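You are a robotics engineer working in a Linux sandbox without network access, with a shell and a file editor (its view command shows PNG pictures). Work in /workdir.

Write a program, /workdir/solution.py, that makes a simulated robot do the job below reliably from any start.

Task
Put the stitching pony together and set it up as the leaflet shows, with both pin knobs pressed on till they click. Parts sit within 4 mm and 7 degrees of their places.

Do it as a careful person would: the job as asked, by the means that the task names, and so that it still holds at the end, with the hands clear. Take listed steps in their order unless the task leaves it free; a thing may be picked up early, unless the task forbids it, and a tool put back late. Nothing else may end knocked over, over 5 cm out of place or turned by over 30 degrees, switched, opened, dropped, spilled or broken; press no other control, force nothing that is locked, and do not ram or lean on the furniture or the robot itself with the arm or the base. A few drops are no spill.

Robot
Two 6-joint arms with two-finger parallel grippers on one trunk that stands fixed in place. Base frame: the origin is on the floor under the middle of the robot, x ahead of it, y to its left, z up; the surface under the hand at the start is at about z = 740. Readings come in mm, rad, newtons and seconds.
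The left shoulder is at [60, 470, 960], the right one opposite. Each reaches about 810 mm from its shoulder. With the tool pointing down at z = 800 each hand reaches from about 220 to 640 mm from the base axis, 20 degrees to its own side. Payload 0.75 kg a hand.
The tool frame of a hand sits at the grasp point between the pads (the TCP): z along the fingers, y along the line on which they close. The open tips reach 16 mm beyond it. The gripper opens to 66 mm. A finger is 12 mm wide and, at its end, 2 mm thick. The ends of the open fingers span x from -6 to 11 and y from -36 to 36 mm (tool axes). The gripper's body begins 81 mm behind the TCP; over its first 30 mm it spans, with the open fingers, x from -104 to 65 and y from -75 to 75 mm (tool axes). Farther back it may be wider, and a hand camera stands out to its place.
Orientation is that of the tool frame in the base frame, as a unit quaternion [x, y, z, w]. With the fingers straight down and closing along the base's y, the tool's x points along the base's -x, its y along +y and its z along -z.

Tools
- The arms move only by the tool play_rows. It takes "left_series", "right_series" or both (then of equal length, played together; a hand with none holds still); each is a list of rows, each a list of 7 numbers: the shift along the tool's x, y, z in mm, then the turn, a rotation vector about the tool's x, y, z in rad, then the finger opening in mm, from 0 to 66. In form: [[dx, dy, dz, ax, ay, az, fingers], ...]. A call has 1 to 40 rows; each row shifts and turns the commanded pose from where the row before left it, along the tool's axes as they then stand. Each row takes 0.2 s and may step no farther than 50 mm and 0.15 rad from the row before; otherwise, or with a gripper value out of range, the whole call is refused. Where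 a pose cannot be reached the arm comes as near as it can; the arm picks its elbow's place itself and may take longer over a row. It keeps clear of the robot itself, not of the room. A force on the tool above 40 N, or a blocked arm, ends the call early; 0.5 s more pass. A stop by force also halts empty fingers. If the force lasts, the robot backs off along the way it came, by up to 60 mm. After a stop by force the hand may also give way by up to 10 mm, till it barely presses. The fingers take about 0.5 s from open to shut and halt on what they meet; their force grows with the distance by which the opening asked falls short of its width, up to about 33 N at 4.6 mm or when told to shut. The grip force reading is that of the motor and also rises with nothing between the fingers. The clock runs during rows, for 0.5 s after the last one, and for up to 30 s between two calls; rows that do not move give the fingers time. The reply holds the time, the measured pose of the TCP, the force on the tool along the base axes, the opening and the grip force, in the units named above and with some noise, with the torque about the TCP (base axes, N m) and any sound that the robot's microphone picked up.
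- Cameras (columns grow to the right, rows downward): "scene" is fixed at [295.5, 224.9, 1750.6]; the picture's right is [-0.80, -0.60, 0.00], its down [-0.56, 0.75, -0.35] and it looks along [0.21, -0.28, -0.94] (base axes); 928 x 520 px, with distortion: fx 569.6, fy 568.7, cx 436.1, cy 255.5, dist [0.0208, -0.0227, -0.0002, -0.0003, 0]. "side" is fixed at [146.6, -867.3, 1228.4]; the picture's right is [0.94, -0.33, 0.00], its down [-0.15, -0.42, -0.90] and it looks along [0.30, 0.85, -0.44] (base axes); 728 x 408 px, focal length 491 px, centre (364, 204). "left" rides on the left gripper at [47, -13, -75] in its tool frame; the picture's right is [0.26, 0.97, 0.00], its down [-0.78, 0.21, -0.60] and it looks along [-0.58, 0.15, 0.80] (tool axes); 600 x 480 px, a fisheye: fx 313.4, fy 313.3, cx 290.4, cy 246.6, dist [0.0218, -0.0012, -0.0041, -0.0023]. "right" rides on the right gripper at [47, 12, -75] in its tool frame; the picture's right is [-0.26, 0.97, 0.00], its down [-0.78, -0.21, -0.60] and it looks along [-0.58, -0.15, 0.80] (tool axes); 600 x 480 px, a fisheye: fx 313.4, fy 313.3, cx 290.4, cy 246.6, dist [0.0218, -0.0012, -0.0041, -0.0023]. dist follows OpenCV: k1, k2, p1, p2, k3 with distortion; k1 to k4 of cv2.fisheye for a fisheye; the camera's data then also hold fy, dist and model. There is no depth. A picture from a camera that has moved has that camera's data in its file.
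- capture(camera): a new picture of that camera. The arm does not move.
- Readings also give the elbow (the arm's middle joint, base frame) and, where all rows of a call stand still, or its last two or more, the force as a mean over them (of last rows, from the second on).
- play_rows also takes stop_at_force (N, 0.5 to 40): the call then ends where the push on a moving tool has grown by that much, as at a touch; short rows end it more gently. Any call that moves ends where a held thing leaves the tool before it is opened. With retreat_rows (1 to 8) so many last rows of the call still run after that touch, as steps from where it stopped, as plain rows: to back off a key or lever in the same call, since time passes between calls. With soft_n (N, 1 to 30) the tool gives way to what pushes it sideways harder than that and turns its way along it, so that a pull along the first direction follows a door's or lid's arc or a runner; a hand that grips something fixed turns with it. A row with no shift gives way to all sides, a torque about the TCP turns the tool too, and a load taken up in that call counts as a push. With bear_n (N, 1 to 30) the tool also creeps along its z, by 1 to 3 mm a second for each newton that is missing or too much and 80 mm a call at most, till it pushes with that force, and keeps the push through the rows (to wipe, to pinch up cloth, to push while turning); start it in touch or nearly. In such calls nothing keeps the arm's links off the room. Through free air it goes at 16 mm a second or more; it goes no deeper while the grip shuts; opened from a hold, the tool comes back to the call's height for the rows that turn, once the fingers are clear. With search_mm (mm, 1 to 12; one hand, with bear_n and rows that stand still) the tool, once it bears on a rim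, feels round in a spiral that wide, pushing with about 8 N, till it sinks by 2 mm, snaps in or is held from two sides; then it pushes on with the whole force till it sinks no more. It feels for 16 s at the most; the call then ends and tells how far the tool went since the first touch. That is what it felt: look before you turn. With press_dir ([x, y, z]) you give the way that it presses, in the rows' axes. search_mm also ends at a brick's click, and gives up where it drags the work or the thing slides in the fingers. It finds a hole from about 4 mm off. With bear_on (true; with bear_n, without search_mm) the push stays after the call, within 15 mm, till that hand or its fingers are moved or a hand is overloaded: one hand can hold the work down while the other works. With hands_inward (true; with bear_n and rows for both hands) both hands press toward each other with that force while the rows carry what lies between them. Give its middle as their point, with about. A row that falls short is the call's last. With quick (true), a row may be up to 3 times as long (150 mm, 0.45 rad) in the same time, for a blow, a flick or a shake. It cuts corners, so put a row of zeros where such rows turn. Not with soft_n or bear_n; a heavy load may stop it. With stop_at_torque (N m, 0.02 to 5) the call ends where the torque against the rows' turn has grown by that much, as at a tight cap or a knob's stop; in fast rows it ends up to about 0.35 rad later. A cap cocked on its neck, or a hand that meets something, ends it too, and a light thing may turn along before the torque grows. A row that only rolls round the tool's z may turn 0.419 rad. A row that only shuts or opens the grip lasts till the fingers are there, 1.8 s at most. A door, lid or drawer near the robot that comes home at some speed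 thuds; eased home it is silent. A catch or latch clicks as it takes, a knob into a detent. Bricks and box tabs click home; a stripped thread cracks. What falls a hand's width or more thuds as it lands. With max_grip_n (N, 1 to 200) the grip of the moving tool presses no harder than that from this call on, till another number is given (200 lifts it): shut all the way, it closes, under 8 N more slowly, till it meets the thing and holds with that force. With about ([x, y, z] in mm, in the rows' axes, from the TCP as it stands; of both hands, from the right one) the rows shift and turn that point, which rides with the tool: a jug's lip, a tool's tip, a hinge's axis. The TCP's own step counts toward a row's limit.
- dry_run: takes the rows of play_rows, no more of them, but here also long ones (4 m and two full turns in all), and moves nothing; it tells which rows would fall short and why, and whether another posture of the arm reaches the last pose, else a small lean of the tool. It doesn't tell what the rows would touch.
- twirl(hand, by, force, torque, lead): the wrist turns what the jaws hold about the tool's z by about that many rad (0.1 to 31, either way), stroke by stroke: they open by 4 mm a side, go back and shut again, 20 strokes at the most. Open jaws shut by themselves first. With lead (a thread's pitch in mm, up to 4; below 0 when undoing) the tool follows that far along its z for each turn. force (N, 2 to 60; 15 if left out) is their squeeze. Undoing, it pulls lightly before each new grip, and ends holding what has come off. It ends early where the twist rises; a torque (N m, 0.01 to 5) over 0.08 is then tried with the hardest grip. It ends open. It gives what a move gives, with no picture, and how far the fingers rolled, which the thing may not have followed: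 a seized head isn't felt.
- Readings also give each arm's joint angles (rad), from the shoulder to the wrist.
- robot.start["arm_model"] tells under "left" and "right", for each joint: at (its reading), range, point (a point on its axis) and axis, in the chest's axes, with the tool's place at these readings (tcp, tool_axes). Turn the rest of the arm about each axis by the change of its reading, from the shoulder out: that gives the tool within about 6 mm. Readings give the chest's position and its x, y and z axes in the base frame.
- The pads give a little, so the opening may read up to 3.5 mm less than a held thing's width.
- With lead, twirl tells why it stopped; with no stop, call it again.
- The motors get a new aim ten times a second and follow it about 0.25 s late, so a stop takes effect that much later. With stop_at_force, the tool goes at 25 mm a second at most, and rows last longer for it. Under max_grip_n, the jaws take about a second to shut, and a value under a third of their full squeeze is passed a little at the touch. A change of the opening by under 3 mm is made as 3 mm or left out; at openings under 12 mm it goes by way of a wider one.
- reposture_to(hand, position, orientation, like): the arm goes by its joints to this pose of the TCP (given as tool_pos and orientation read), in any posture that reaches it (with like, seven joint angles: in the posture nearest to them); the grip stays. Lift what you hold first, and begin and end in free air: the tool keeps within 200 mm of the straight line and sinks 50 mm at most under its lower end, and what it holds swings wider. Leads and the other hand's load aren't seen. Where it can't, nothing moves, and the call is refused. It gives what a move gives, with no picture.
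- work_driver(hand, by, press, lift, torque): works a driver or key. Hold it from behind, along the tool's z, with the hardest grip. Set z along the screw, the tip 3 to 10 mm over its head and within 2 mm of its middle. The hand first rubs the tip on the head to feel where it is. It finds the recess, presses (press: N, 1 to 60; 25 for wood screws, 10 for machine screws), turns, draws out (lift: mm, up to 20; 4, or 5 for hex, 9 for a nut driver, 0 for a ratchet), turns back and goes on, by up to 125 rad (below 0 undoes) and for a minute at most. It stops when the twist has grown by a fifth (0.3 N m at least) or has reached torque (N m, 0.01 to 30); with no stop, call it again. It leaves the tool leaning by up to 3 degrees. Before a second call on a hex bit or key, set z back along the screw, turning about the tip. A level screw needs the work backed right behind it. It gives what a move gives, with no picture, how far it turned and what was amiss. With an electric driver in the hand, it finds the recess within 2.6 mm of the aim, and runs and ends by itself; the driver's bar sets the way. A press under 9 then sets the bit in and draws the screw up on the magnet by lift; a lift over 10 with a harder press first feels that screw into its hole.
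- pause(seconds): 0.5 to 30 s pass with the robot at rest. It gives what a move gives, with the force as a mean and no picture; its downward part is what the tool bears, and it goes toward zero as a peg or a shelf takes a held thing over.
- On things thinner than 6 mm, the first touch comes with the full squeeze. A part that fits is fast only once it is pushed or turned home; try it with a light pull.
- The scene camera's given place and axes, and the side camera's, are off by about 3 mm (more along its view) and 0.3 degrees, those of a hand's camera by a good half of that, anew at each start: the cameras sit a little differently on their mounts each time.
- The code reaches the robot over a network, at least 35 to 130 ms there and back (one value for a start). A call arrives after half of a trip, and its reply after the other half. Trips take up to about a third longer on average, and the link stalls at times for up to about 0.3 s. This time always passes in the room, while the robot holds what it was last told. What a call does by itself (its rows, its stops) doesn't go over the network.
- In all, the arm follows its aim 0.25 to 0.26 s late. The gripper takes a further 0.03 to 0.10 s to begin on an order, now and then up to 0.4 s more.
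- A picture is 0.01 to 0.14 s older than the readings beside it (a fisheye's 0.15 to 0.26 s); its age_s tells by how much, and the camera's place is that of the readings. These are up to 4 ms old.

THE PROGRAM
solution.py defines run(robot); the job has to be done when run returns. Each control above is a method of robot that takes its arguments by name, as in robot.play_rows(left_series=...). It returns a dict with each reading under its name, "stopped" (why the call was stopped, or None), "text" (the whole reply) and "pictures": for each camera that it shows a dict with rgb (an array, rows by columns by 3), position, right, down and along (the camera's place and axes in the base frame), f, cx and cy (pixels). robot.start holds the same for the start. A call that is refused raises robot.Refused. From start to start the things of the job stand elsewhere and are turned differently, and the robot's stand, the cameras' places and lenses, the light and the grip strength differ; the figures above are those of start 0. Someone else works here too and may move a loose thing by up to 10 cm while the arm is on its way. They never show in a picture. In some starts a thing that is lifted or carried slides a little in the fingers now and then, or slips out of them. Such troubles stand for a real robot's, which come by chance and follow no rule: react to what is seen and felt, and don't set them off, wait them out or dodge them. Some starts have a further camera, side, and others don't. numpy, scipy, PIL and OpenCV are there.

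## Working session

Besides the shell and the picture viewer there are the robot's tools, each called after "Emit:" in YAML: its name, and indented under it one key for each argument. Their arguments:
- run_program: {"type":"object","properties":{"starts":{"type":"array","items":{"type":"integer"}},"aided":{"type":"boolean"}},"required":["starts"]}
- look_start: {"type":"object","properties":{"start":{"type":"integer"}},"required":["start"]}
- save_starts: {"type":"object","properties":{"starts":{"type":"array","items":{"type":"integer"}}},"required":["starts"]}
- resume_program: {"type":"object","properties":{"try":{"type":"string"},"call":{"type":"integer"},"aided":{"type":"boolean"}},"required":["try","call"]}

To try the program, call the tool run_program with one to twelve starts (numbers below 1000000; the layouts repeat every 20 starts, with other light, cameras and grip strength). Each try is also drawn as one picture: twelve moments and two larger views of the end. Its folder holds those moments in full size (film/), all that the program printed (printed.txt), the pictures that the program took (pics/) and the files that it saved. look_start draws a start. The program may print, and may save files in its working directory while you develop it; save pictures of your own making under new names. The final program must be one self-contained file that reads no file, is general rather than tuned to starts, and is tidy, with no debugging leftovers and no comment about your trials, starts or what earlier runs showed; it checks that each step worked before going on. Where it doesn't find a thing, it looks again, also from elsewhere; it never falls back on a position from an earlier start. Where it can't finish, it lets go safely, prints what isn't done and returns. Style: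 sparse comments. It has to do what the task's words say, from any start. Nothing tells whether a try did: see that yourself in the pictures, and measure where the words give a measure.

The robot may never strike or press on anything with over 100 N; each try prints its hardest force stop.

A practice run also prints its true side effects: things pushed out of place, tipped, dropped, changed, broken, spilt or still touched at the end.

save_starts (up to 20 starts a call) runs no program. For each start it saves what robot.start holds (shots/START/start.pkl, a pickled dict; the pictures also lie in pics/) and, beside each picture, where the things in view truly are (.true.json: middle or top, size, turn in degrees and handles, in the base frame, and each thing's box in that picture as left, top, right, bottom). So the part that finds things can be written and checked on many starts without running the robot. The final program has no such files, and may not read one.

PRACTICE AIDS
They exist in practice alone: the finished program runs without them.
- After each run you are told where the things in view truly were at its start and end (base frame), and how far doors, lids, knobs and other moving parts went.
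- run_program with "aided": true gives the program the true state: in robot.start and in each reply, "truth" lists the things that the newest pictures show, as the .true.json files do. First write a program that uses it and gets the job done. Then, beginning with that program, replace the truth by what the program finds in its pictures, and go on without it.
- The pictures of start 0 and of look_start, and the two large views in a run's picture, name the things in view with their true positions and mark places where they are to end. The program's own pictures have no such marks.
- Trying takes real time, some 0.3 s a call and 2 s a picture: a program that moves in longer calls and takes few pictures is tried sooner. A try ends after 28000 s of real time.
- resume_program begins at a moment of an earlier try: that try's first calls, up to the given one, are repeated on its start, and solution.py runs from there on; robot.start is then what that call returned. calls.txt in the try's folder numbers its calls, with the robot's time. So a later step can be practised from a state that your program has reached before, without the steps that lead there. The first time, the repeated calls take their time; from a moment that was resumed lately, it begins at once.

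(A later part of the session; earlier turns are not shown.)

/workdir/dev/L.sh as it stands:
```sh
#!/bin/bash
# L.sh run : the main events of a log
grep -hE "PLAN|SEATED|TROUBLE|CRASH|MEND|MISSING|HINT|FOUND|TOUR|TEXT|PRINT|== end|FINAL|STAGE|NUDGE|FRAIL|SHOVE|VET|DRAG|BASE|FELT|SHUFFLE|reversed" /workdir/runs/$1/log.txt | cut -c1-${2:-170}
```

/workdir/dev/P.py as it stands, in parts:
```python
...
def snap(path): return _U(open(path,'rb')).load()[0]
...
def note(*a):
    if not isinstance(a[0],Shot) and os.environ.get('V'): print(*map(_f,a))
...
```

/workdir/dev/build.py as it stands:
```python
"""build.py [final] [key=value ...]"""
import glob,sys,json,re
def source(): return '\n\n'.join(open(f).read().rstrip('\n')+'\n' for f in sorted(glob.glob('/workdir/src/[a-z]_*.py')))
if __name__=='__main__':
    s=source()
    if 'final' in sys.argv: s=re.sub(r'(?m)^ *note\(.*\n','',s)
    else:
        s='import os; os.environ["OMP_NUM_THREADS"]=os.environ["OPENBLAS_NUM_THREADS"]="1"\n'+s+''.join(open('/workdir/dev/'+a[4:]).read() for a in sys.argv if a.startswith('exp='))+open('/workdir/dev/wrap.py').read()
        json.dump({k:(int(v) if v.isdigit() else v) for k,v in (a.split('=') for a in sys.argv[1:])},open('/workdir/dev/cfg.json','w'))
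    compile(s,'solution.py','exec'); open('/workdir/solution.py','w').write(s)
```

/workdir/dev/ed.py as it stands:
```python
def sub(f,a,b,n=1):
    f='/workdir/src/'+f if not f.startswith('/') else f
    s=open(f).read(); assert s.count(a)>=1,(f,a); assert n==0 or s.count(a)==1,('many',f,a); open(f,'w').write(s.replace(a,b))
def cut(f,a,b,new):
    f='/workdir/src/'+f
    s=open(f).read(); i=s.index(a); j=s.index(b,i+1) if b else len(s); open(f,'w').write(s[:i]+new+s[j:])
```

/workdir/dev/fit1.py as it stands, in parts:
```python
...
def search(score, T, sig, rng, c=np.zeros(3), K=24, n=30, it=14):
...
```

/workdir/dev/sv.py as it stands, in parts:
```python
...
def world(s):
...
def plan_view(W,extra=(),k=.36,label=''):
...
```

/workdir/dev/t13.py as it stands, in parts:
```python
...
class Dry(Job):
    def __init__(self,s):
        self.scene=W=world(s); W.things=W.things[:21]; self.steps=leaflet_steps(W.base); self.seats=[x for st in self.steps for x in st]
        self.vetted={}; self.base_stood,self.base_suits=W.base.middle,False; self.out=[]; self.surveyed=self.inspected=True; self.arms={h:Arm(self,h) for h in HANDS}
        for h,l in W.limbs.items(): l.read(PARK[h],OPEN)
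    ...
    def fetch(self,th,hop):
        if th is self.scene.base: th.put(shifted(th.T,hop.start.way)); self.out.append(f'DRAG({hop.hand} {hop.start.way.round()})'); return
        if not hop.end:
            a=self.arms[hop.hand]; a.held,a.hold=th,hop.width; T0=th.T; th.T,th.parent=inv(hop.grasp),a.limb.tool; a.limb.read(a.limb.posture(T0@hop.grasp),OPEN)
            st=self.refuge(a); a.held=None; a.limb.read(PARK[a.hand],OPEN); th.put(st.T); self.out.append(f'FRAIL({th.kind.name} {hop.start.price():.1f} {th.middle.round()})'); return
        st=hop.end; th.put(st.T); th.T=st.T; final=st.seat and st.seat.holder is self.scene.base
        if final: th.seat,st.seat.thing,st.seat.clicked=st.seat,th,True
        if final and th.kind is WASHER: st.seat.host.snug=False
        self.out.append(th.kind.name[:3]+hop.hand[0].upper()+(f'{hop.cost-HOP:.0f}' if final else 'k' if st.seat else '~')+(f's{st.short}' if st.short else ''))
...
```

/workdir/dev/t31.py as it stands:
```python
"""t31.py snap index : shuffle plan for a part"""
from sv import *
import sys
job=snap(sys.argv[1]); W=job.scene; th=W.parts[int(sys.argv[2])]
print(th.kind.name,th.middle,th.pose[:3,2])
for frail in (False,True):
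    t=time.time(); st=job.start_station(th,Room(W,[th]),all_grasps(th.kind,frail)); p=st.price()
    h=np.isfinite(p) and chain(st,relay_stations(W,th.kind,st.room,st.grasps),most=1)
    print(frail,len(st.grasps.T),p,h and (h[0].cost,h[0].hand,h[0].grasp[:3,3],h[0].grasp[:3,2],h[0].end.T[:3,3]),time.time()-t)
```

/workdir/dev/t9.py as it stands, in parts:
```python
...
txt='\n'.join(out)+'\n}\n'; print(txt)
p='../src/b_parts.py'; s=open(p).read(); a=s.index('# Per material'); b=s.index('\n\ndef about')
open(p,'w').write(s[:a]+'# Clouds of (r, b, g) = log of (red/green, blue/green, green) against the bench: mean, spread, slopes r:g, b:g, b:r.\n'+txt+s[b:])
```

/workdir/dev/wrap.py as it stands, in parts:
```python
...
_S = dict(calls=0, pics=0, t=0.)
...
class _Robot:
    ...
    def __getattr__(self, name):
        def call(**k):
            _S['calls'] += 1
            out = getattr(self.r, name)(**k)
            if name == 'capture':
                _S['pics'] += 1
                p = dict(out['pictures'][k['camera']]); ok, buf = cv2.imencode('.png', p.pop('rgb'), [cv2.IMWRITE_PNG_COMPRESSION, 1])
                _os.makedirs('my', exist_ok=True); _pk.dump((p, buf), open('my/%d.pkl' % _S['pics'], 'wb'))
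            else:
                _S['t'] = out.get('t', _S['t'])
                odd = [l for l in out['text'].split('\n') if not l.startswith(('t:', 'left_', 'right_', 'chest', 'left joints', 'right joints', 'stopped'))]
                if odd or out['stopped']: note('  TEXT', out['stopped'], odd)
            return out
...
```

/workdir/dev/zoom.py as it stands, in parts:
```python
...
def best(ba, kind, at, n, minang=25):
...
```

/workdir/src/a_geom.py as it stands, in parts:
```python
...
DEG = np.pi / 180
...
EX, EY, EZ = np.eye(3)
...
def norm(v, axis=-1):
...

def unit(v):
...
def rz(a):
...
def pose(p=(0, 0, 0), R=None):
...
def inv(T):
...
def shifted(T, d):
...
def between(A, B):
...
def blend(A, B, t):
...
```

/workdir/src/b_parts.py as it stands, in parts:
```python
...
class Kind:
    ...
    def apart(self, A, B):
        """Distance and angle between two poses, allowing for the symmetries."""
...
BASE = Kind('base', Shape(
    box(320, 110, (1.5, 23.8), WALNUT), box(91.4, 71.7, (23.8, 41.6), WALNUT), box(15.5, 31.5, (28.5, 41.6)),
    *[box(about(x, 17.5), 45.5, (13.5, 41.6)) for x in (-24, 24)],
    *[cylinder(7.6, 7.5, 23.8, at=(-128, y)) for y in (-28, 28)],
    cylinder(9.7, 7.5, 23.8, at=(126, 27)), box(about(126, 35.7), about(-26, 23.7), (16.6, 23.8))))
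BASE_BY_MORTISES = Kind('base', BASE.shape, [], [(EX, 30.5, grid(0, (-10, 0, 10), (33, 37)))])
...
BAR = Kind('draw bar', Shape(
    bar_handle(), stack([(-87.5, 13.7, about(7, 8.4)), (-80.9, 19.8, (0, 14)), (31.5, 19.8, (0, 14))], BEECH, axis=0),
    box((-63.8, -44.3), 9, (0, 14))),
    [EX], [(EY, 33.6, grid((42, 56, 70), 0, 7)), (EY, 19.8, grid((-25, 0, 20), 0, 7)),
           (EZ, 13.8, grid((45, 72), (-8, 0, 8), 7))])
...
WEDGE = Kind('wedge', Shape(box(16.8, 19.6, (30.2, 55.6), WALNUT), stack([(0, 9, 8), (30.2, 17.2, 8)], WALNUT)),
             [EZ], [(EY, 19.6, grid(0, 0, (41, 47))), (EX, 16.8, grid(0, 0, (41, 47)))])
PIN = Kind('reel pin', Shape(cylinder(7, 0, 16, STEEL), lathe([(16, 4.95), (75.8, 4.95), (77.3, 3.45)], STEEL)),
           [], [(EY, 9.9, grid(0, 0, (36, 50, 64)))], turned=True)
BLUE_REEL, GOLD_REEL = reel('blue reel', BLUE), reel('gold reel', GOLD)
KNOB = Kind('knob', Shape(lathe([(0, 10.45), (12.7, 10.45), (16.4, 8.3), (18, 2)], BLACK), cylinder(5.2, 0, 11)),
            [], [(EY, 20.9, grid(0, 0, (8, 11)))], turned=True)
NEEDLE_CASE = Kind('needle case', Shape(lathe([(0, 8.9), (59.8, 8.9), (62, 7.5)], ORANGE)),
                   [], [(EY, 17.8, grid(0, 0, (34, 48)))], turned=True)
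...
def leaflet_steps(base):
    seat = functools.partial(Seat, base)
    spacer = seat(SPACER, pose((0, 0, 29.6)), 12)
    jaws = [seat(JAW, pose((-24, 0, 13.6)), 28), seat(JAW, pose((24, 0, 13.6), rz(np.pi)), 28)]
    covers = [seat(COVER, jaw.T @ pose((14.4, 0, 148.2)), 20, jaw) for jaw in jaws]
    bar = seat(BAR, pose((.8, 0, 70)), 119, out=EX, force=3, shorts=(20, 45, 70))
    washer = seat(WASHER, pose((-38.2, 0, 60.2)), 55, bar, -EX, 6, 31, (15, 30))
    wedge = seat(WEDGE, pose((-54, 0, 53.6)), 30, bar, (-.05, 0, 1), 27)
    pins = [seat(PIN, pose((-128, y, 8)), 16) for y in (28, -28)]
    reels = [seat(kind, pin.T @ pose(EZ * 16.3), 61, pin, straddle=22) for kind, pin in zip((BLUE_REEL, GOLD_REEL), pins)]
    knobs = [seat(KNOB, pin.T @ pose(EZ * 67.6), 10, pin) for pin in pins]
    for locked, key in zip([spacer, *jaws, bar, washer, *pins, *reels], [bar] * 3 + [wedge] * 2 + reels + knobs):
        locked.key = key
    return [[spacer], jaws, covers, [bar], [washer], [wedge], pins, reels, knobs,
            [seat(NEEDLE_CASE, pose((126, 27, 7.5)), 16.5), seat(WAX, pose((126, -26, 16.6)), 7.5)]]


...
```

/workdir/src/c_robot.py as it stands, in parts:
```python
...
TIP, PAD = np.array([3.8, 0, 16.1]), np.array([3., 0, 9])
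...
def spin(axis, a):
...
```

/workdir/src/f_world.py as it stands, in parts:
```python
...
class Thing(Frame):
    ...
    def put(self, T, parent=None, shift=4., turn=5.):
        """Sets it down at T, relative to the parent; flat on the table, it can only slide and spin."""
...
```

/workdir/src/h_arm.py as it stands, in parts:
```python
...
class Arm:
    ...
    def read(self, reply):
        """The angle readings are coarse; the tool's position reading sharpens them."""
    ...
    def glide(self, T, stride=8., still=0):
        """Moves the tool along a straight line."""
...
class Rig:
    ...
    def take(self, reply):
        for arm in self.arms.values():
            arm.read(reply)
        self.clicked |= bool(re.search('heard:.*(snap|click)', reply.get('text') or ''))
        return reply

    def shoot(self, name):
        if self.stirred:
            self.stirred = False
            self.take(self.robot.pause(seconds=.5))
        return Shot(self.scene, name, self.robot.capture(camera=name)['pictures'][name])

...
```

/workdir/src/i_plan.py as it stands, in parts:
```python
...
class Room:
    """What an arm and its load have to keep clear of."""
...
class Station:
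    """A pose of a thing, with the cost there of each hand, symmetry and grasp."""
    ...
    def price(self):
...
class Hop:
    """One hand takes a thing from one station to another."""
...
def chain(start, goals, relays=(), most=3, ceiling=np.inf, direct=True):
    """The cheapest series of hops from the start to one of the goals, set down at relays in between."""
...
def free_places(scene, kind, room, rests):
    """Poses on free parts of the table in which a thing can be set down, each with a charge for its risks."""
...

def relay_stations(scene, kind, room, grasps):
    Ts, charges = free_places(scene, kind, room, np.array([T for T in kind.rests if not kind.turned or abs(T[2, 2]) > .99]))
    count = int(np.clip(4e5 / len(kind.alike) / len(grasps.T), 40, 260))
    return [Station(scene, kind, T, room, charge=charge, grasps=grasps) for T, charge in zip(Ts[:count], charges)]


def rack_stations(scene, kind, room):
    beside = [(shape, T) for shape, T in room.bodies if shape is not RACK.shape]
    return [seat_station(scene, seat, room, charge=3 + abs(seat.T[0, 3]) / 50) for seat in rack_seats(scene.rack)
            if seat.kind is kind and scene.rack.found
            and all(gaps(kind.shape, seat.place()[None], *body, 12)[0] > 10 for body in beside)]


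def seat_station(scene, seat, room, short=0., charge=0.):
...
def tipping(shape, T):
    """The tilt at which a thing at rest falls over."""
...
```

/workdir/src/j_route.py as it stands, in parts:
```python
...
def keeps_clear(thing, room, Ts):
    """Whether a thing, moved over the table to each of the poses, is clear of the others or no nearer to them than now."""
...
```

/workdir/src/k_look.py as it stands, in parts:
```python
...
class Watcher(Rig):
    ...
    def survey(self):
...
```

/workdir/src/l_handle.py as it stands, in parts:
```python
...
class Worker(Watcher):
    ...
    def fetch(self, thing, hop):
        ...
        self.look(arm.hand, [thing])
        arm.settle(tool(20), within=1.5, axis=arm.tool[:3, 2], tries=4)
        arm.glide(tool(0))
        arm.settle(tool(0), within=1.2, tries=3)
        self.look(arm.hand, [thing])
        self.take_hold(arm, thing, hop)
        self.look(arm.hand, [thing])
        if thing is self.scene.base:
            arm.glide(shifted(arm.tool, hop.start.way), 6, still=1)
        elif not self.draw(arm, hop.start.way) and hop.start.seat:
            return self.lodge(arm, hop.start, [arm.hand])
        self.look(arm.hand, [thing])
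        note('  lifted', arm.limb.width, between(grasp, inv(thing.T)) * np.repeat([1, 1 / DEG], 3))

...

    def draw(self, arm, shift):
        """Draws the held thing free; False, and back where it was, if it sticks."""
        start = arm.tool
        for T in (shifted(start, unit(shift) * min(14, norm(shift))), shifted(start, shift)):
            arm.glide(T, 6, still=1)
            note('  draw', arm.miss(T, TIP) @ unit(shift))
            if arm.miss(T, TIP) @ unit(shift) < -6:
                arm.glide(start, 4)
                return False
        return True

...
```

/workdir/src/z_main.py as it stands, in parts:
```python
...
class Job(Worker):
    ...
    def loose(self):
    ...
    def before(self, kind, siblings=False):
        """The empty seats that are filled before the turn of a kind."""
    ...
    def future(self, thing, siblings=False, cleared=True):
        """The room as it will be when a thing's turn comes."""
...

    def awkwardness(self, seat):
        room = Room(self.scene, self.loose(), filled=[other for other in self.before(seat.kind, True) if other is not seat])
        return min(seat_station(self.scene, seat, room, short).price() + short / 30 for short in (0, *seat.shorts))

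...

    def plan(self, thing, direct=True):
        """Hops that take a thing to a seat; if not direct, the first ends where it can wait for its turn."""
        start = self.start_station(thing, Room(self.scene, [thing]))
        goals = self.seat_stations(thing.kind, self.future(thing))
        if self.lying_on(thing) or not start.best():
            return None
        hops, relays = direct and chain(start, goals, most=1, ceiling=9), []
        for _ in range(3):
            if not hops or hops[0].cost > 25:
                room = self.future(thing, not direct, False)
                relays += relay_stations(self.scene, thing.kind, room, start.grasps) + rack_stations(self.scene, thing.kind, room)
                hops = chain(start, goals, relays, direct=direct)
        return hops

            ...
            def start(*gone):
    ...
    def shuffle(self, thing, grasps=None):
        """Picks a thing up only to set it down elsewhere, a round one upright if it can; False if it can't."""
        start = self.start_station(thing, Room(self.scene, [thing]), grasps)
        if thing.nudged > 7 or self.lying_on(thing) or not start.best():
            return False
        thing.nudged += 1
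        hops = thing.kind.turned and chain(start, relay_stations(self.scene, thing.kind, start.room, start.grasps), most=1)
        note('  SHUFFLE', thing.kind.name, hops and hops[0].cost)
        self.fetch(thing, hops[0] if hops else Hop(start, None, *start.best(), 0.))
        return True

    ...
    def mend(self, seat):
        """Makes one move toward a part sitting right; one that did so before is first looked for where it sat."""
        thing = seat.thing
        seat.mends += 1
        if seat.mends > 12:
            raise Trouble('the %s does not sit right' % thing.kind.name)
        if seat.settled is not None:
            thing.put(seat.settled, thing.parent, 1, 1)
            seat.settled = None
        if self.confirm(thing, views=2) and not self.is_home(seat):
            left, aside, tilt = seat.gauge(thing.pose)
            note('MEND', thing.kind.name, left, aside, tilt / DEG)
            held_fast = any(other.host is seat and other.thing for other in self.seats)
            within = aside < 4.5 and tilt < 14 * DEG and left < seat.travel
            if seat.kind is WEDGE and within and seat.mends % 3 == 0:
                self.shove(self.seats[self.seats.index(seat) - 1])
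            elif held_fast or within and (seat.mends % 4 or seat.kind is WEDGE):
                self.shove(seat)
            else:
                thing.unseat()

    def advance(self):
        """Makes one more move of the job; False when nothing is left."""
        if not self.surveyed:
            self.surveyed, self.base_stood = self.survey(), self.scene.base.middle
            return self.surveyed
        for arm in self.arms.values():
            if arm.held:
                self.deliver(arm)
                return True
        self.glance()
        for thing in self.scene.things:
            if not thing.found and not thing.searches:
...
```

```bash
cd /workdir; cp -r src /tmp/src_bak5; cd dev; cat > e70.py <<'E'
from ed import *
sub('h_arm.py',"""            arm.read(reply)
        self.clicked |= bool(re.search('heard:.*(snap|click)', reply.get('text') or ''))
        return reply
""","""            arm.read(reply)
        return self.listen(reply)

    def listen(self, reply):
        self.clicked |= bool(re.search('heard:.*(snap|click)', reply.get('text') or ''))
        return reply
""")
sub('h_arm.py',"self.robot.capture(camera=name)['pictures'][name])","self.listen(self.robot.capture(camera=name))['pictures'][name])")
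sub('l_handle.py',"            arm.glide(shifted(arm.tool, hop.start.way), 6, still=1)\n","            self.drag(arm, hop.start.way)\n")
sub('l_handle.py',"    def draw(self, arm, shift):",'''    def drag(self, arm, shift):
        """Slides the held thing over the table, taking some of its weight, and aims beyond by what friction keeps back."""
        goal = shifted(arm.tool, shift)
        aim = shifted(goal, 5 * EZ)
        for _ in range(3):
            arm.glide(aim, 6, still=1)
            miss = arm.miss(goal, TIP) * [1, 1, 0]
            note('  DRAGGED', arm.miss(goal, TIP), arm.force)
            if norm(miss) < 4:
                break
            aim = shifted(aim, -unit(miss) * min(.7 * norm(miss), 12))

    def draw(self, arm, shift):''')
sub('b_parts.py',"shorts=(20, 45, 70))","shorts=(20, 45, 70, 88))")
sub('z_main.py',"            within = aside < 4.5 and tilt < 14 * DEG and left < seat.travel\n            if seat.kind is WEDGE",
"""            within = aside < 4.5 + left / 20 and tilt < 14 * DEG and left < seat.travel
            if seat.kind is KNOB and within and left < 1 and seat.mends > 2:
                seat.clicked = True
            elif seat.kind is WEDGE""")
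sub('z_main.py',"relays += relay_stations(self.scene, thing.kind, room, start.grasps) + rack_stations","relays += relay_stations(start, room) + rack_stations")
sub('z_main.py',"chain(start, relay_stations(self.scene, thing.kind, start.room, start.grasps), most=1)","chain(start, relay_stations(start, start.room), most=1)")
cut('i_plan.py',"def relay_stations(","def rack_stations(",'''def relay_stations(start, room):
    """Places to set a thing down on its way; a round one stands upright there, or lies if it is upside down now."""
    scene, kind, grasps = start.scene, start.kind, start.grasps
    inverted = (start.T @ kind.alike)[:, 2, 2].max() < -.9
    rests = [T for T in kind.rests if not kind.turned or T[2, 2] > .99 or inverted and T[2, 2] > -.5]
    Ts, charges = free_places(scene, kind, room, np.array(rests), inverted)
    count = int(np.clip(4e5 / len(kind.alike) / len(grasps.T), 40, 260))
    return [Station(scene, kind, T, room, charge=charge, grasps=grasps) for T, charge in zip(Ts[:count], charges)]


''')
E
PYTHONPATH=. python3 e70.py; cat P.py; grep -n "def snap" -A12 *.py | head -30; python3 - <<'E'
from sv import *
for k in (NEEDLE_CASE,PIN,KNOB,BLUE_REEL):
    print(k.name,[(round(T[2,2],2),round(tipping(k.shape,T),3)) for T in k.rests])
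E
```

```text
import os; os.environ["OMP_NUM_THREADS"]=os.environ["OPENBLAS_NUM_THREADS"]="1"
import glob as _g
for _f in sorted(_g.glob('/workdir/src/[a-z]_*.py')): exec(compile(open(_f).read(), _f, 'exec'))
np.set_printoptions(suppress=True, precision=2, linewidth=200)
exec(compile(open('/workdir/dev/wrap.py').read(),'/workdir/dev/wrap.py','exec'))
import __main__ as _m
for _k,_v in list(globals().items()):
    if isinstance(_v,type): setattr(_m,_k,_v)
def snap(path): return _U(open(path,'rb')).load()[0]
def records(run):
    f=open(run+'/shots.pkl','rb'); out={}
    while True:
        try: d=_U(f).load(); out[d['n']]=d
        except EOFError: return out
def picture(run,n):
    p,buf=_pk.load(open(f'{run}/my/{n}.pkl','rb')); p['rgb']=cv2.imdecode(buf,1); return p
def note(*a):
    if not isinstance(a[0],Shot) and os.environ.get('V'): print(*map(_f,a))
Job.advance = _advance
P.py:9:def snap(path): return _U(open(path,'rb')).load()[0]
P.py-10-def records(run):
P.py-11-    f=open(run+'/shots.pkl','rb'); out={}
P.py-12-    while True:
P.py-13-        try: d=_U(f).load(); out[d['n']]=d
P.py-14-        except EOFError: return out
P.py-15-def picture(run,n):
P.py-16-    p,buf=_pk.load(open(f'{run}/my/{n}.pkl','rb')); p['rgb']=cv2.imdecode(buf,1); return p
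P.py-17-def note(*a):
P.py-18-    if not isinstance(a[0],Shot) and os.environ.get('V'): print(*map(_f,a))
P.py-19-Job.advance = _advance
needle case [(np.float64(1.0), np.float64(0.281)), (np.float64(0.0), np.float64(0.108)), (np.float64(-1.0), np.float64(0.233))]
reel pin [(np.float64(1.0), np.float64(0.2)), (np.float64(-0.03), np.float64(0.113)), (np.float64(-1.0), np.float64(0.076))]
knob [(np.float64(1.0), np.float64(0.924)), (np.float64(0.0), np.float64(0.11)), (np.float64(-0.5), np.float64(0.088)), (np.float64(-1.0), np.float64(0.187))]
blue reel [(np.float64(1.0), np.float64(0.664)), (np.float64(0.0), np.float64(0.104))]
```

```bash
cd /workdir/dev; PYTHONPATH=. python3 - <<'E'
from ed import *
sub('i_plan.py',"np.array(rests), inverted)","np.array(rests))")
E
sed -i 's/relay_stations(W,th.kind,st.room,st.grasps)/relay_stations(st,st.room)/' t31.py
ls ../runs/031_start1002/snap* | tr '\n' ' '; cat > t32.py <<'E'
from sv import *
import sys
job=snap('/workdir/runs/031_start1002/snap932.pkl'); W=job.scene
th=[p for p in W.parts if p.kind is NEEDLE_CASE][0]; print(th.pose[:3,2],th.middle)
t=time.time(); h=job.plan(th); print(time.time()-t, h and [(x.hand,x.cost,x.end.T[:3,2],x.end.T[:3,3]) for x in h])
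job=snap('/workdir/runs/031_start57/snap636.pkl' if os.path.exists('/workdir/runs/031_start57/snap636.pkl') else '/workdir/runs/031_start57/snap634.pkl'); W=job.scene
seat=job.seats[5]; th=[p for p in W.parts if p.kind is BAR][0]
for short in (0,20,45,70,88): print(short, seat_station(W,seat,job.future(th),short).price())
seat.shorts=(20,45,70,88)
t=time.time(); h=job.plan(th); print(time.time()-t, h and [(x.hand,x.cost,x.end.short,x.end.T[:3,3]) for x in h])
E
python3 t32.py
```

```text
../runs/031_start1002/snap0.pkl ../runs/031_start1002/snap1031.pkl ../runs/031_start1002/snap1063.pkl ../runs/031_start1002/snap1099.pkl ../runs/031_start1002/snap1132.pkl ../runs/031_start1002/snap1135.pkl ../runs/031_start1002/snap1149.pkl ../runs/031_start1002/snap116.pkl ../runs/031_start1002/snap1163.pkl ../runs/031_start1002/snap1177.pkl ../runs/031_start1002/snap1191.pkl ../runs/031_start1002/snap187.pkl ../runs/031_start1002/snap244.pkl ../runs/031_start1002/snap273.pkl ../runs/031_start1002/snap32.pkl ../runs/031_start1002/snap347.pkl ../runs/031_start1002/snap381.pkl ../runs/031_start1002/snap404.pkl ../runs/031_start1002/snap496.pkl ../runs/031_start1002/snap501.pkl ../runs/031_start1002/snap525.pkl ../runs/031_start1002/snap54.pkl ../runs/031_start1002/snap600.pkl ../runs/031_start1002/snap633.pkl ../runs/031_start1002/snap658.pkl ../runs/031_start1002/snap730.pkl ../runs/031_start1002/snap756.pkl ../runs/031_start1002/snap791.pkl ../runs/031_start1002/snap855.pkl ../runs/031_start1002/snap863.pkl ../runs/031_start1002/snap897.pkl ../runs/031_start1002/snap930.pkl ../runs/031_start1002/snap964.pkl ../runs/031_start1002/snap998.pkl Traceback (most recent call last):
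  File "/workdir/dev/t32.py", line 3, in <module>
    job=snap('/workdir/runs/031_start1002/snap932.pkl'); W=job.scene
  File "/workdir/dev/P.py", line 9, in snap
    def snap(path): return _U(open(path,'rb')).load()[0]
                              ~~~~^^^^^^^^^^^
FileNotFoundError: [Errno 2] No such file or directory: '/workdir/runs/031_start1002/snap932.pkl'
```

```bash
cd /workdir/dev; sed -i 's/snap932/snap930/' t32.py; python3 t32.py
```

```text
[ 0.00 -0.00 -1.00] [441.21 -64.76 771.00]
0.6430292129516602 [('right', np.float32(22.618946), array([-0.23,  0.97,  0.00]), array([ 426.92, -129.51,  748.87])), ('right', np.float32(22.618946), array([-0.00, -0.00,  1.00]), array([ 576.36, -119.99,  747.40]))]
0 inf
20 inf
45 inf
70 inf
88 inf
1.1390604972839355 None
```

```bash
cd /workdir/dev; cat > t33.py <<'E'
from sv import *
import sys
job=snap('/workdir/runs/031_start57/snap634.pkl'); W=job.scene
seat=job.seats[5]; th=[p for p in W.parts if p.kind is BAR][0]
print(W.base.pose)
room=job.future(th); empty=Room(W,W.things); empty.clutter=empty.clutter[:0]
for short in (0,45,70,88):
    st=seat_station(W,seat,room,short); print(short,'reach',np.isfinite(st.cost).sum((1,2)),st.cost.min((1,2)),st.price(),seat_station(W,seat,empty,short).price())
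T0=W.base.T
for name,D in [('y%d'%d,pose((0,d,0))) for d in (-10,-16,-25)]+[('x%d'%d,pose((d,0,0))) for d in (-10,-20,-30)]+[('r%d'%d,pose(T0[:3,3])@pose(R=rz(d*DEG))@pose(-T0[:3,3])) for d in (-15,-10,-5,5,10)]:
    W.base.T=D@T0
    print(name,[round(float(seat_station(W,seat,job.future(th),short).price()),1) for short in (0,20,45,70,88)])
E
python3 t33.py
```

```text
[[  0.06   1.00  -0.00 610.78]
 [ -1.00   0.06   0.00  62.93]
 [  0.00   0.00   1.00 739.91]
 [  0.00   0.00   0.00   1.00]]
0 reach [0 0] [inf inf] inf inf
45 reach [0 0] [inf inf] inf inf
70 reach [0 0] [inf inf] inf inf
88 reach [0 0] [inf inf] inf inf
y-10 [inf, inf, inf, inf, inf]
y-16 [inf, inf, inf, inf, inf]
y-25 [inf, inf, inf, inf, inf]
x-10 [inf, inf, inf, inf, inf]
x-20 [inf, inf, inf, inf, 2.1]
x-30 [inf, inf, inf, 1.6, 1.3]
r-15 [1.5, 1.2, 0.8, 0.5, 0.5]
r-10 [inf, 1.9, 1.3, 0.9, 0.7]
r-5 [inf, inf, inf, 1.8, 1.4]
r5 [inf, inf, inf, inf, inf]
r10 [inf, inf, inf, inf, inf]
```

```bash
cd /workdir/dev; cat > e71.py <<'E'
from ed import *
sub('b_parts.py',"shorts=(20, 45, 70, 88))","shorts=(20, 45, 70))")
cut('z_main.py',"    def awkwardness(","    def plan(",'''    def awkwardness(self, seats, T):
        """How hard each of the seats is to get at with the base at T."""
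        base, marks = self.scene.base, []
        stands, base.T = base.T, T
        for seat in seats:
            room = Room(self.scene, self.loose(), filled=[other for other in self.before(seat.kind, True) if other is not seat])
            prices = (seat_station(self.scene, seat, room, short).price() + short / 8 for short in (0, *seat.shorts))
            marks.append(next((price for price in prices if price < 20), 20))
        base.T = stands
        return np.array(marks)

    def bring_base(self):
        """Slides and turns the empty base a little if some of its seats are hard to reach; False if it stays."""
        base, room = self.scene.base, Room(self.scene, [self.scene.base])
        marks = self.awkwardness(self.seats, base.T)
        note('  BASE', marks)
        if marks.max() < 7 or base.nudged > 3:
            return False
        ends = [shifted(self.base_stood, step) @ pose(R=rz(turn * DEG)) for turn in (0, -8, 8, -16, 16)
                for step in [np.zeros(3), *36 * spin(2, np.arange(8) * np.pi / 4)[:, :, 0]]]
        ends = [T for T in ends if keeps_clear(base, room, np.array([blend(base.T, T, t) for t in (.3, .6, 1.1)])).all()]
        hard = list(itertools.compress(self.seats, marks > 4))
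        for T in sorted(ends, key=lambda T: self.awkwardness(hard, T).sum() + np.dot(BASE.apart(T, base.T), (.01, 1)))[:6]:
            start, end = (Station(self.scene, BASE_BY_MORTISES, U, room, EZ * 5, 4.) for U in (base.T, T))
            start.cost += end.cost
            if self.awkwardness(self.seats, T).sum() < marks.sum() - 4 and start.best():
                note('DRAG', T[:3, 3] - base.T[:3, 3], between(base.T, T)[5] / DEG, self.awkwardness(self.seats, T))
                base.nudged += 1
                self.fetch(base, Hop(start, end, *start.best(), 0.))
                return True
        return False

''')
sub('z_main.py',"self.survey(), self.scene.base.middle","self.survey(), self.scene.base.T")
sub('l_handle.py',"self.drag(arm, hop.start.way)","self.drag(arm, hop.end.T @ inv(hop.start.T) @ arm.tool)")
sub('l_handle.py',"""    def drag(self, arm, shift):""","""    def drag(self, arm, goal):""")
sub('l_handle.py',"""        goal = shifted(arm.tool, shift)
        aim = shifted(goal, 5 * EZ)""","""        aim = shifted(goal, 7 * EZ)""")
sub('/workdir/dev/t13.py',"W.base.middle,False","W.base.T,False")
sub('/workdir/dev/t13.py',"th.put(shifted(th.T,hop.start.way)); self.out.append(f'DRAG({hop.hand} {hop.start.way.round()})'); return","th.put(hop.end.T); self.out.append(f'DRAG({hop.hand} {(hop.end.T-hop.start.T)[:3,3].round()} {between(hop.start.T,hop.end.T)[5]/DEG:.0f})'); return")
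E
PYTHONPATH=. python3 e71.py; grep -n "nudged" ../src/f_world.py; grep -n "def blend" -A5 ../src/a_geom.py; cat > t34.py <<'E'
from t13 import *
for s in map(int,sys.argv[1:]):
    job=Dry(s); t=time.time(); m=job.awkwardness(job.seats,job.scene.base.T); r=job.bring_base()
    print(s,job.base_stood[:2,3].round(),round(time.time()-t),m.round(1),job.out,job.awkwardness(job.seats,job.scene.base.T).round(1) if r else '',flush=True)
E
(python3 t34.py 0 1 2 3 4 5 6 7 8 9 > /tmp/a.txt 2>&1 &) ; python3 t34.py 10 11 12 13 14 15 16 17 18 19; sleep 5; cat /tmp/a.txt
```

```text
120:        self.nudged = 0
98:def blend(A, B, t):
99-    return nudge(A, between(A, B) * t)
100-
101-
102-def adjoint(T):
103-    """Takes a small motion of frame T, in its own axes, to the same motion of the parent frame."""
10 [602.00  56.00] 32 [ 0.20 20.00  2.20 20.00  2.10  1.90  5.50 20.00  0.30  0.60  0.00  0.70  0.80  0.80  0.00 20.00] ['DRAG(left [-36.00   0.00   0.00] 0)'] [0.10 1.30 0.80 1.20 1.10 0.70 3.20 0.70 0.30 0.30 0.00 0.10 0.80 0.80 0.00 1.90]
11 [472.00  26.00] 18 [0.00 0.50 0.70 1.00 1.10 0.60 2.30 0.50 0.00 0.00 0.00 0.00 0.80 0.80 0.00 0.80] [] 
12 [468.00  -6.00] 19 [0.00 0.50 0.50 1.10 1.10 0.60 2.30 0.50 0.00 0.00 0.00 0.00 0.80 0.80 0.00 0.80] [] 
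13 [485.00 206.00] 19 [0.00 0.40 0.40 0.70 0.70 4.50 2.30 0.50 0.00 0.00 0.00 0.00 0.80 0.80 0.00 0.80] [] 
14 [535.00  70.00] 13 [0.00 0.50 1.20 1.10 1.10 0.90 2.30 0.50 0.00 0.00 0.00 0.00 0.80 0.80 0.10 1.30] [] 
15 [553.00  -8.00] 11 [0.20 0.70 1.00 1.10 1.10 0.80 2.70 0.50 0.00 0.30 0.00 0.10 0.80 0.80 0.00 1.90] [] 
16 [593.00  55.00] 8 [0.10 1.00 2.80 1.10 1.70 4.40 3.10 0.50 0.30 0.00 0.10 0.00 0.80 0.80 0.30 1.50] [] 
17 [601.00  90.00] 24 [ 0.10  0.80  2.10  1.10  1.50 20.00  2.80  0.50  0.30  0.00  0.10  0.00  0.80  0.80  0.70  1.70] ['DRAG(left [0.00 0.00 0.00] -8)'] [0.10 1.40 3.80 1.40 2.30 7.00 3.60 0.90 0.30 0.00 0.10 0.00 0.80 0.80 0.50 1.80]
18 [480.00   5.00] 15 [0.00 0.50 0.50 1.10 1.10 0.60 2.30 0.50 0.00 0.00 0.00 0.00 0.80 0.80 0.00 0.80] [] 
19 [492.00  69.00] 15 [0.00 0.50 0.70 1.00 1.10 0.60 2.30 0.50 0.00 0.00 0.00 0.00 0.80 0.80 0.10 0.80] [] 
0 [539.00 -45.00] 11 [0.00 1.00 0.70 1.10 1.10 0.60 3.00 0.50 0.30 0.20 0.10 0.00 0.80 0.80 0.00 0.80] [] 
1 [485.00   6.00] 18 [0.00 0.50 0.60 1.10 1.10 0.60 2.30 0.50 0.00 0.00 0.00 0.00 0.80 0.80 0.00 0.80] [] 
2 [546.00   5.00] 12 [0.20 0.70 0.80 1.10 1.10 0.60 2.70 0.50 0.30 0.00 0.10 0.00 0.80 0.80 0.10 0.80] [] 
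3 [492.00  -1.00] 17 [0.00 0.70 0.60 1.10 1.10 0.60 2.30 0.50 0.00 0.00 0.00 0.00 0.80 0.80 0.00 0.80] [] 
4 [515.00  82.00] 15 [0.00 0.50 1.00 1.00 1.10 0.80 2.30 0.50 0.00 0.00 0.00 0.00 0.80 0.80 0.10 1.30] [] 
5 [482.00   8.00] 17 [0.00 0.50 0.60 1.10 1.10 0.60 2.30 0.50 0.00 0.00 0.00 0.00 0.80 0.80 0.00 0.80] [] 
6 [530.00 155.00] 36 [0.00 0.40 1.00 0.70 1.40 7.00 2.30 0.50 0.00 0.00 0.00 0.00 0.80 0.80 0.50 1.40] ['DRAG(left [-36.00   0.00   0.00] -16)'] [0.00 0.40 0.40 0.70 0.80 0.70 2.30 0.50 0.00 0.00 0.00 0.00 0.80 0.80 0.10 0.80]
7 [490.00 -95.00] 13 [0.00 0.90 0.40 1.10 0.70 0.60 2.70 0.50 0.30 0.20 0.10 0.00 0.80 0.80 0.00 0.80] [] 
8 [487.00   4.00] 14 [0.00 0.60 0.70 1.10 1.10 0.60 2.30 0.50 0.00 0.00 0.00 0.00 0.80 0.80 0.00 0.80] [] 
9 [510.00  70.00] 14 [0.00 0.50 0.90 1.00 1.10 0.70 2.30 0.50 0.00 0.00 0.00 0.00 0.80 0.80 0.10 1.20] [] 
```

```bash
cd /workdir; for r in 029_start26 029_start33 031_start50; do echo "-- $r"; dev/L.sh $r 150 | grep "draw bar\|DRAG\|BASE" | head -12; done; cd dev; python3 - <<'E'
from sv import *
cv2.imwrite('/workdir/v/a.png',np.vstack([plan_view(world(s),k=.7,label=s)[:, 150:850] for s in (17,10)]))
E
```

```text
-- 029_start26
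34/16   BASE (0.00 0.44 1.01 0.75 1.41 2.92 0.56 0.49 0.01 0.01 0.00 0.00 0.77 0.77 0.52 1.43)
509/176 PLAN draw bar (right right) 37.38 grasp [23.0 -0.0 -5.0] [0.0 0.0 1.0] 19.80 20
542/187 PLAN draw bar (right) 10.49 grasp [81.9 -0.0 3.6] [-0.9 0.0 0.5] 33.60 20
619/203   SEATED draw bar True [20.9 0.9 1.6] [20.8 -0.1 0.9 0.7 1.3 -0.5]
626/207 MEND draw bar 20.61 0.87 1.74
627/207   SHOVE draw bar right 20.61 0.44
644/209   SHOVED draw bar [1.3 0.8 1.2]
672/221   SHOVE draw bar right 0.06 0.21
712/225   SHOVED draw bar [0.3 1.0 0.6]
721/230   SHOVE draw bar right 0.14 0.29
752/234   SHOVED draw bar [-0.0 2.8 4.1]
1423/435 FINAL draw bar True [0.1 0.7 2.4]
-- 029_start33
34/16   BASE (0.00 0.44 0.44 0.75 0.75 2.66 0.56 0.49 0.01 0.01 0.00 0.00 0.77 0.77 0.03 0.80)
585/203 PLAN draw bar (left) 14.93 grasp [23.0 0.0 19.0] [0.0 0.0 -1.0] 19.80 70
647/218   SEATED draw bar True [72.4 2.8 5.0] [71.8 1.4 -2.5 1.1 4.9 0.6]
654/222 MEND draw bar 72.51 2.97 4.92
655/222   SHOVE draw bar right 72.51 3.43
701/224   SHOVED draw bar [-0.5 0.1 1.4]
768/247   SHOVE draw bar right -0.04 0.52
817/251   SHOVED draw bar [-0.8 0.4 0.4]
1451/455 FINAL draw bar True [0.1 0.3 1.6]
1502/472 FINAL draw bar True [0.1 0.7 1.9]
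-- 031_start50
34/16   BASE (0.16 30 2.26 30 2.13 1.87 2.76 30 0.31 0.64 0.03 0.76 0.78 0.78 0.03 30)
34/16   BASE ((0 [42.0 0.0 0.0]) (0 [36.4 21.0 0.0]) (0 [21.0 36.4 0.0]) (-84.35 [-21.0 36.4 0.0]) (-114.04 [-36.4 21.0 0.0]) (-115.35 [-42.0 0.0 0.0]
34/16 DRAG [-42.0 0.0 0.0] -115.35
61/25   BASE (0.09 1.89 0.68 1.46 1.08 0.67 1.57 1.00 0.31 0.35 0.03 0.21 0.78 0.78 0.01 1.72)
557/186 PLAN draw bar (right left) 18.03 grasp [3.0 -0.0 -5.0] [0.0 0.0 1.0] 19.80 0
591/197 PLAN draw bar (left) 9.22 grasp [77.4 0.0 16.9] [-0.4 0.0 -0.9] 33.60 0
684/213   SEATED draw bar True [-0.3 1.3 1.1] [-0.4 -0.8 1.1 -1.0 0.4 -0.4]
751/236   SHOVE draw bar left -0.17 0.09
799/240   SHOVED draw bar [-1.1 0.9 0.5]
```

View /workdir/v/a.png

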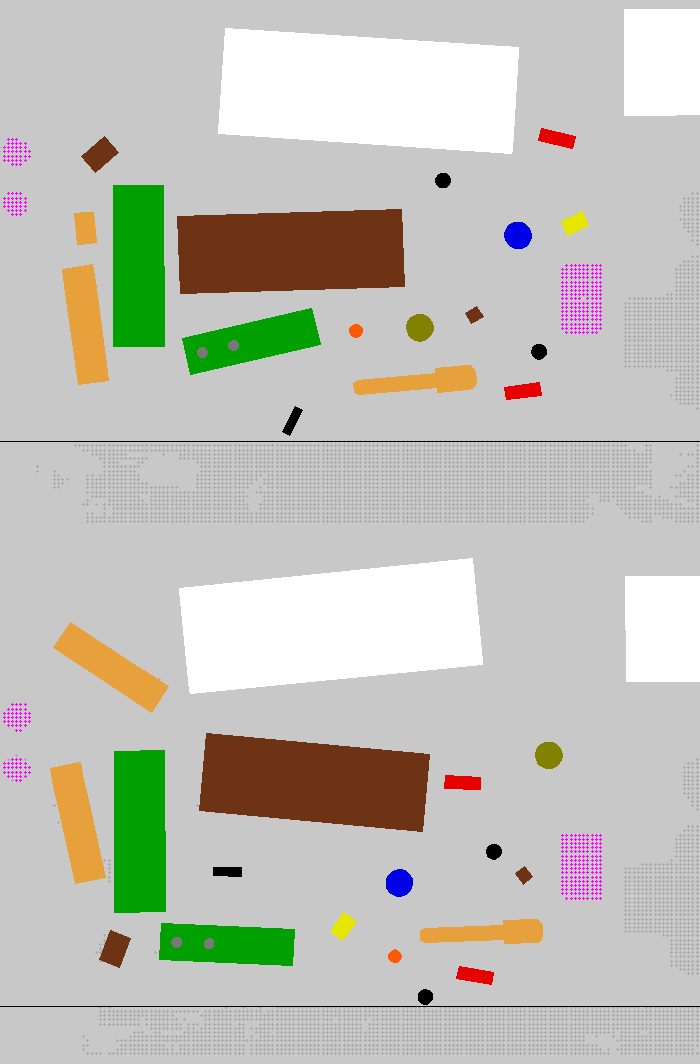

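```bash
cd /workdir/dev; PYTHONPATH=. python3 - <<'E'
from ed import *
sub('z_main.py',"marks.max() < 7 or","marks.max() < 8 or")
sub('/workdir/dev/wrap.py',"                _S['pics'] += 1\n","                _S['pics'] += 1\n                if 'heard' in (out.get('text') or ''): note('  TEXT capture', out['text'][-200:])\n                if _S['pics'] == 1: note('  KEYS', list(out), out.get('text'))\n")
E
python3 t13.py 17 10 & python3 t13.py 16 6; wait; python3 build.py calls=2300; df -h /workdir | tail -1; free -m
```

```text
16 39 spaL~ spaL0 jawL1 jawL4 covR~ covL2 covR~ covL3 draR~ draR6s20 shove0 wasL4 wedR~ wedL3 reeL0 reeL0 bluL1 golR~ golL0 knoL1 knoR~ knoL1 beeR2 neeL~ neeR0
17 68 DRAG(left [0.00 0.00 0.00] -8) jawL~ bluR~ FRAIL(cover 6.6 [ 598.00 -404.00  751.00]) spaL0 jawL2 jawL4 covR~ covL~ covL1 covR~ covL~ covL3 draR~ draR7s45 shove1 wasL4 wedR~ wedL1 reeL0 reeL0 bluL0 golL1 knoR~ knoL1 knoR~ knoL1 neeR1 beeR5
6 36 wasL~ knoL~ spaL0 jawL1 jawL5 covR~ covL1 covR~ covL1 draR~ draR7s45 shove1 wasL2 wedL1 reeL0 reeL0 bluL0 golR~ golL0 knoL1 knoL2 neeL1 beeR2
10 48 DRAG(left [-36.00   0.00   0.00] 0) NUDGE(jaw [-9.00 56.00  0.00] 25) spaL0 jawL1 jawL6 covR~ covL2 covR~ covR1 draR~ draL5 wasL~ wasR4 wedR1 reeL1 reeR2 bluR0 golR0 knoR1 knoR1 neeL0 beeL2
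/dev/vda        252G  8.7G   73G  11% /
               total        used        free      shared  buff/cache   available
Mem:            3984         387        3167          13         682        3597
Swap:              0           0           0
```

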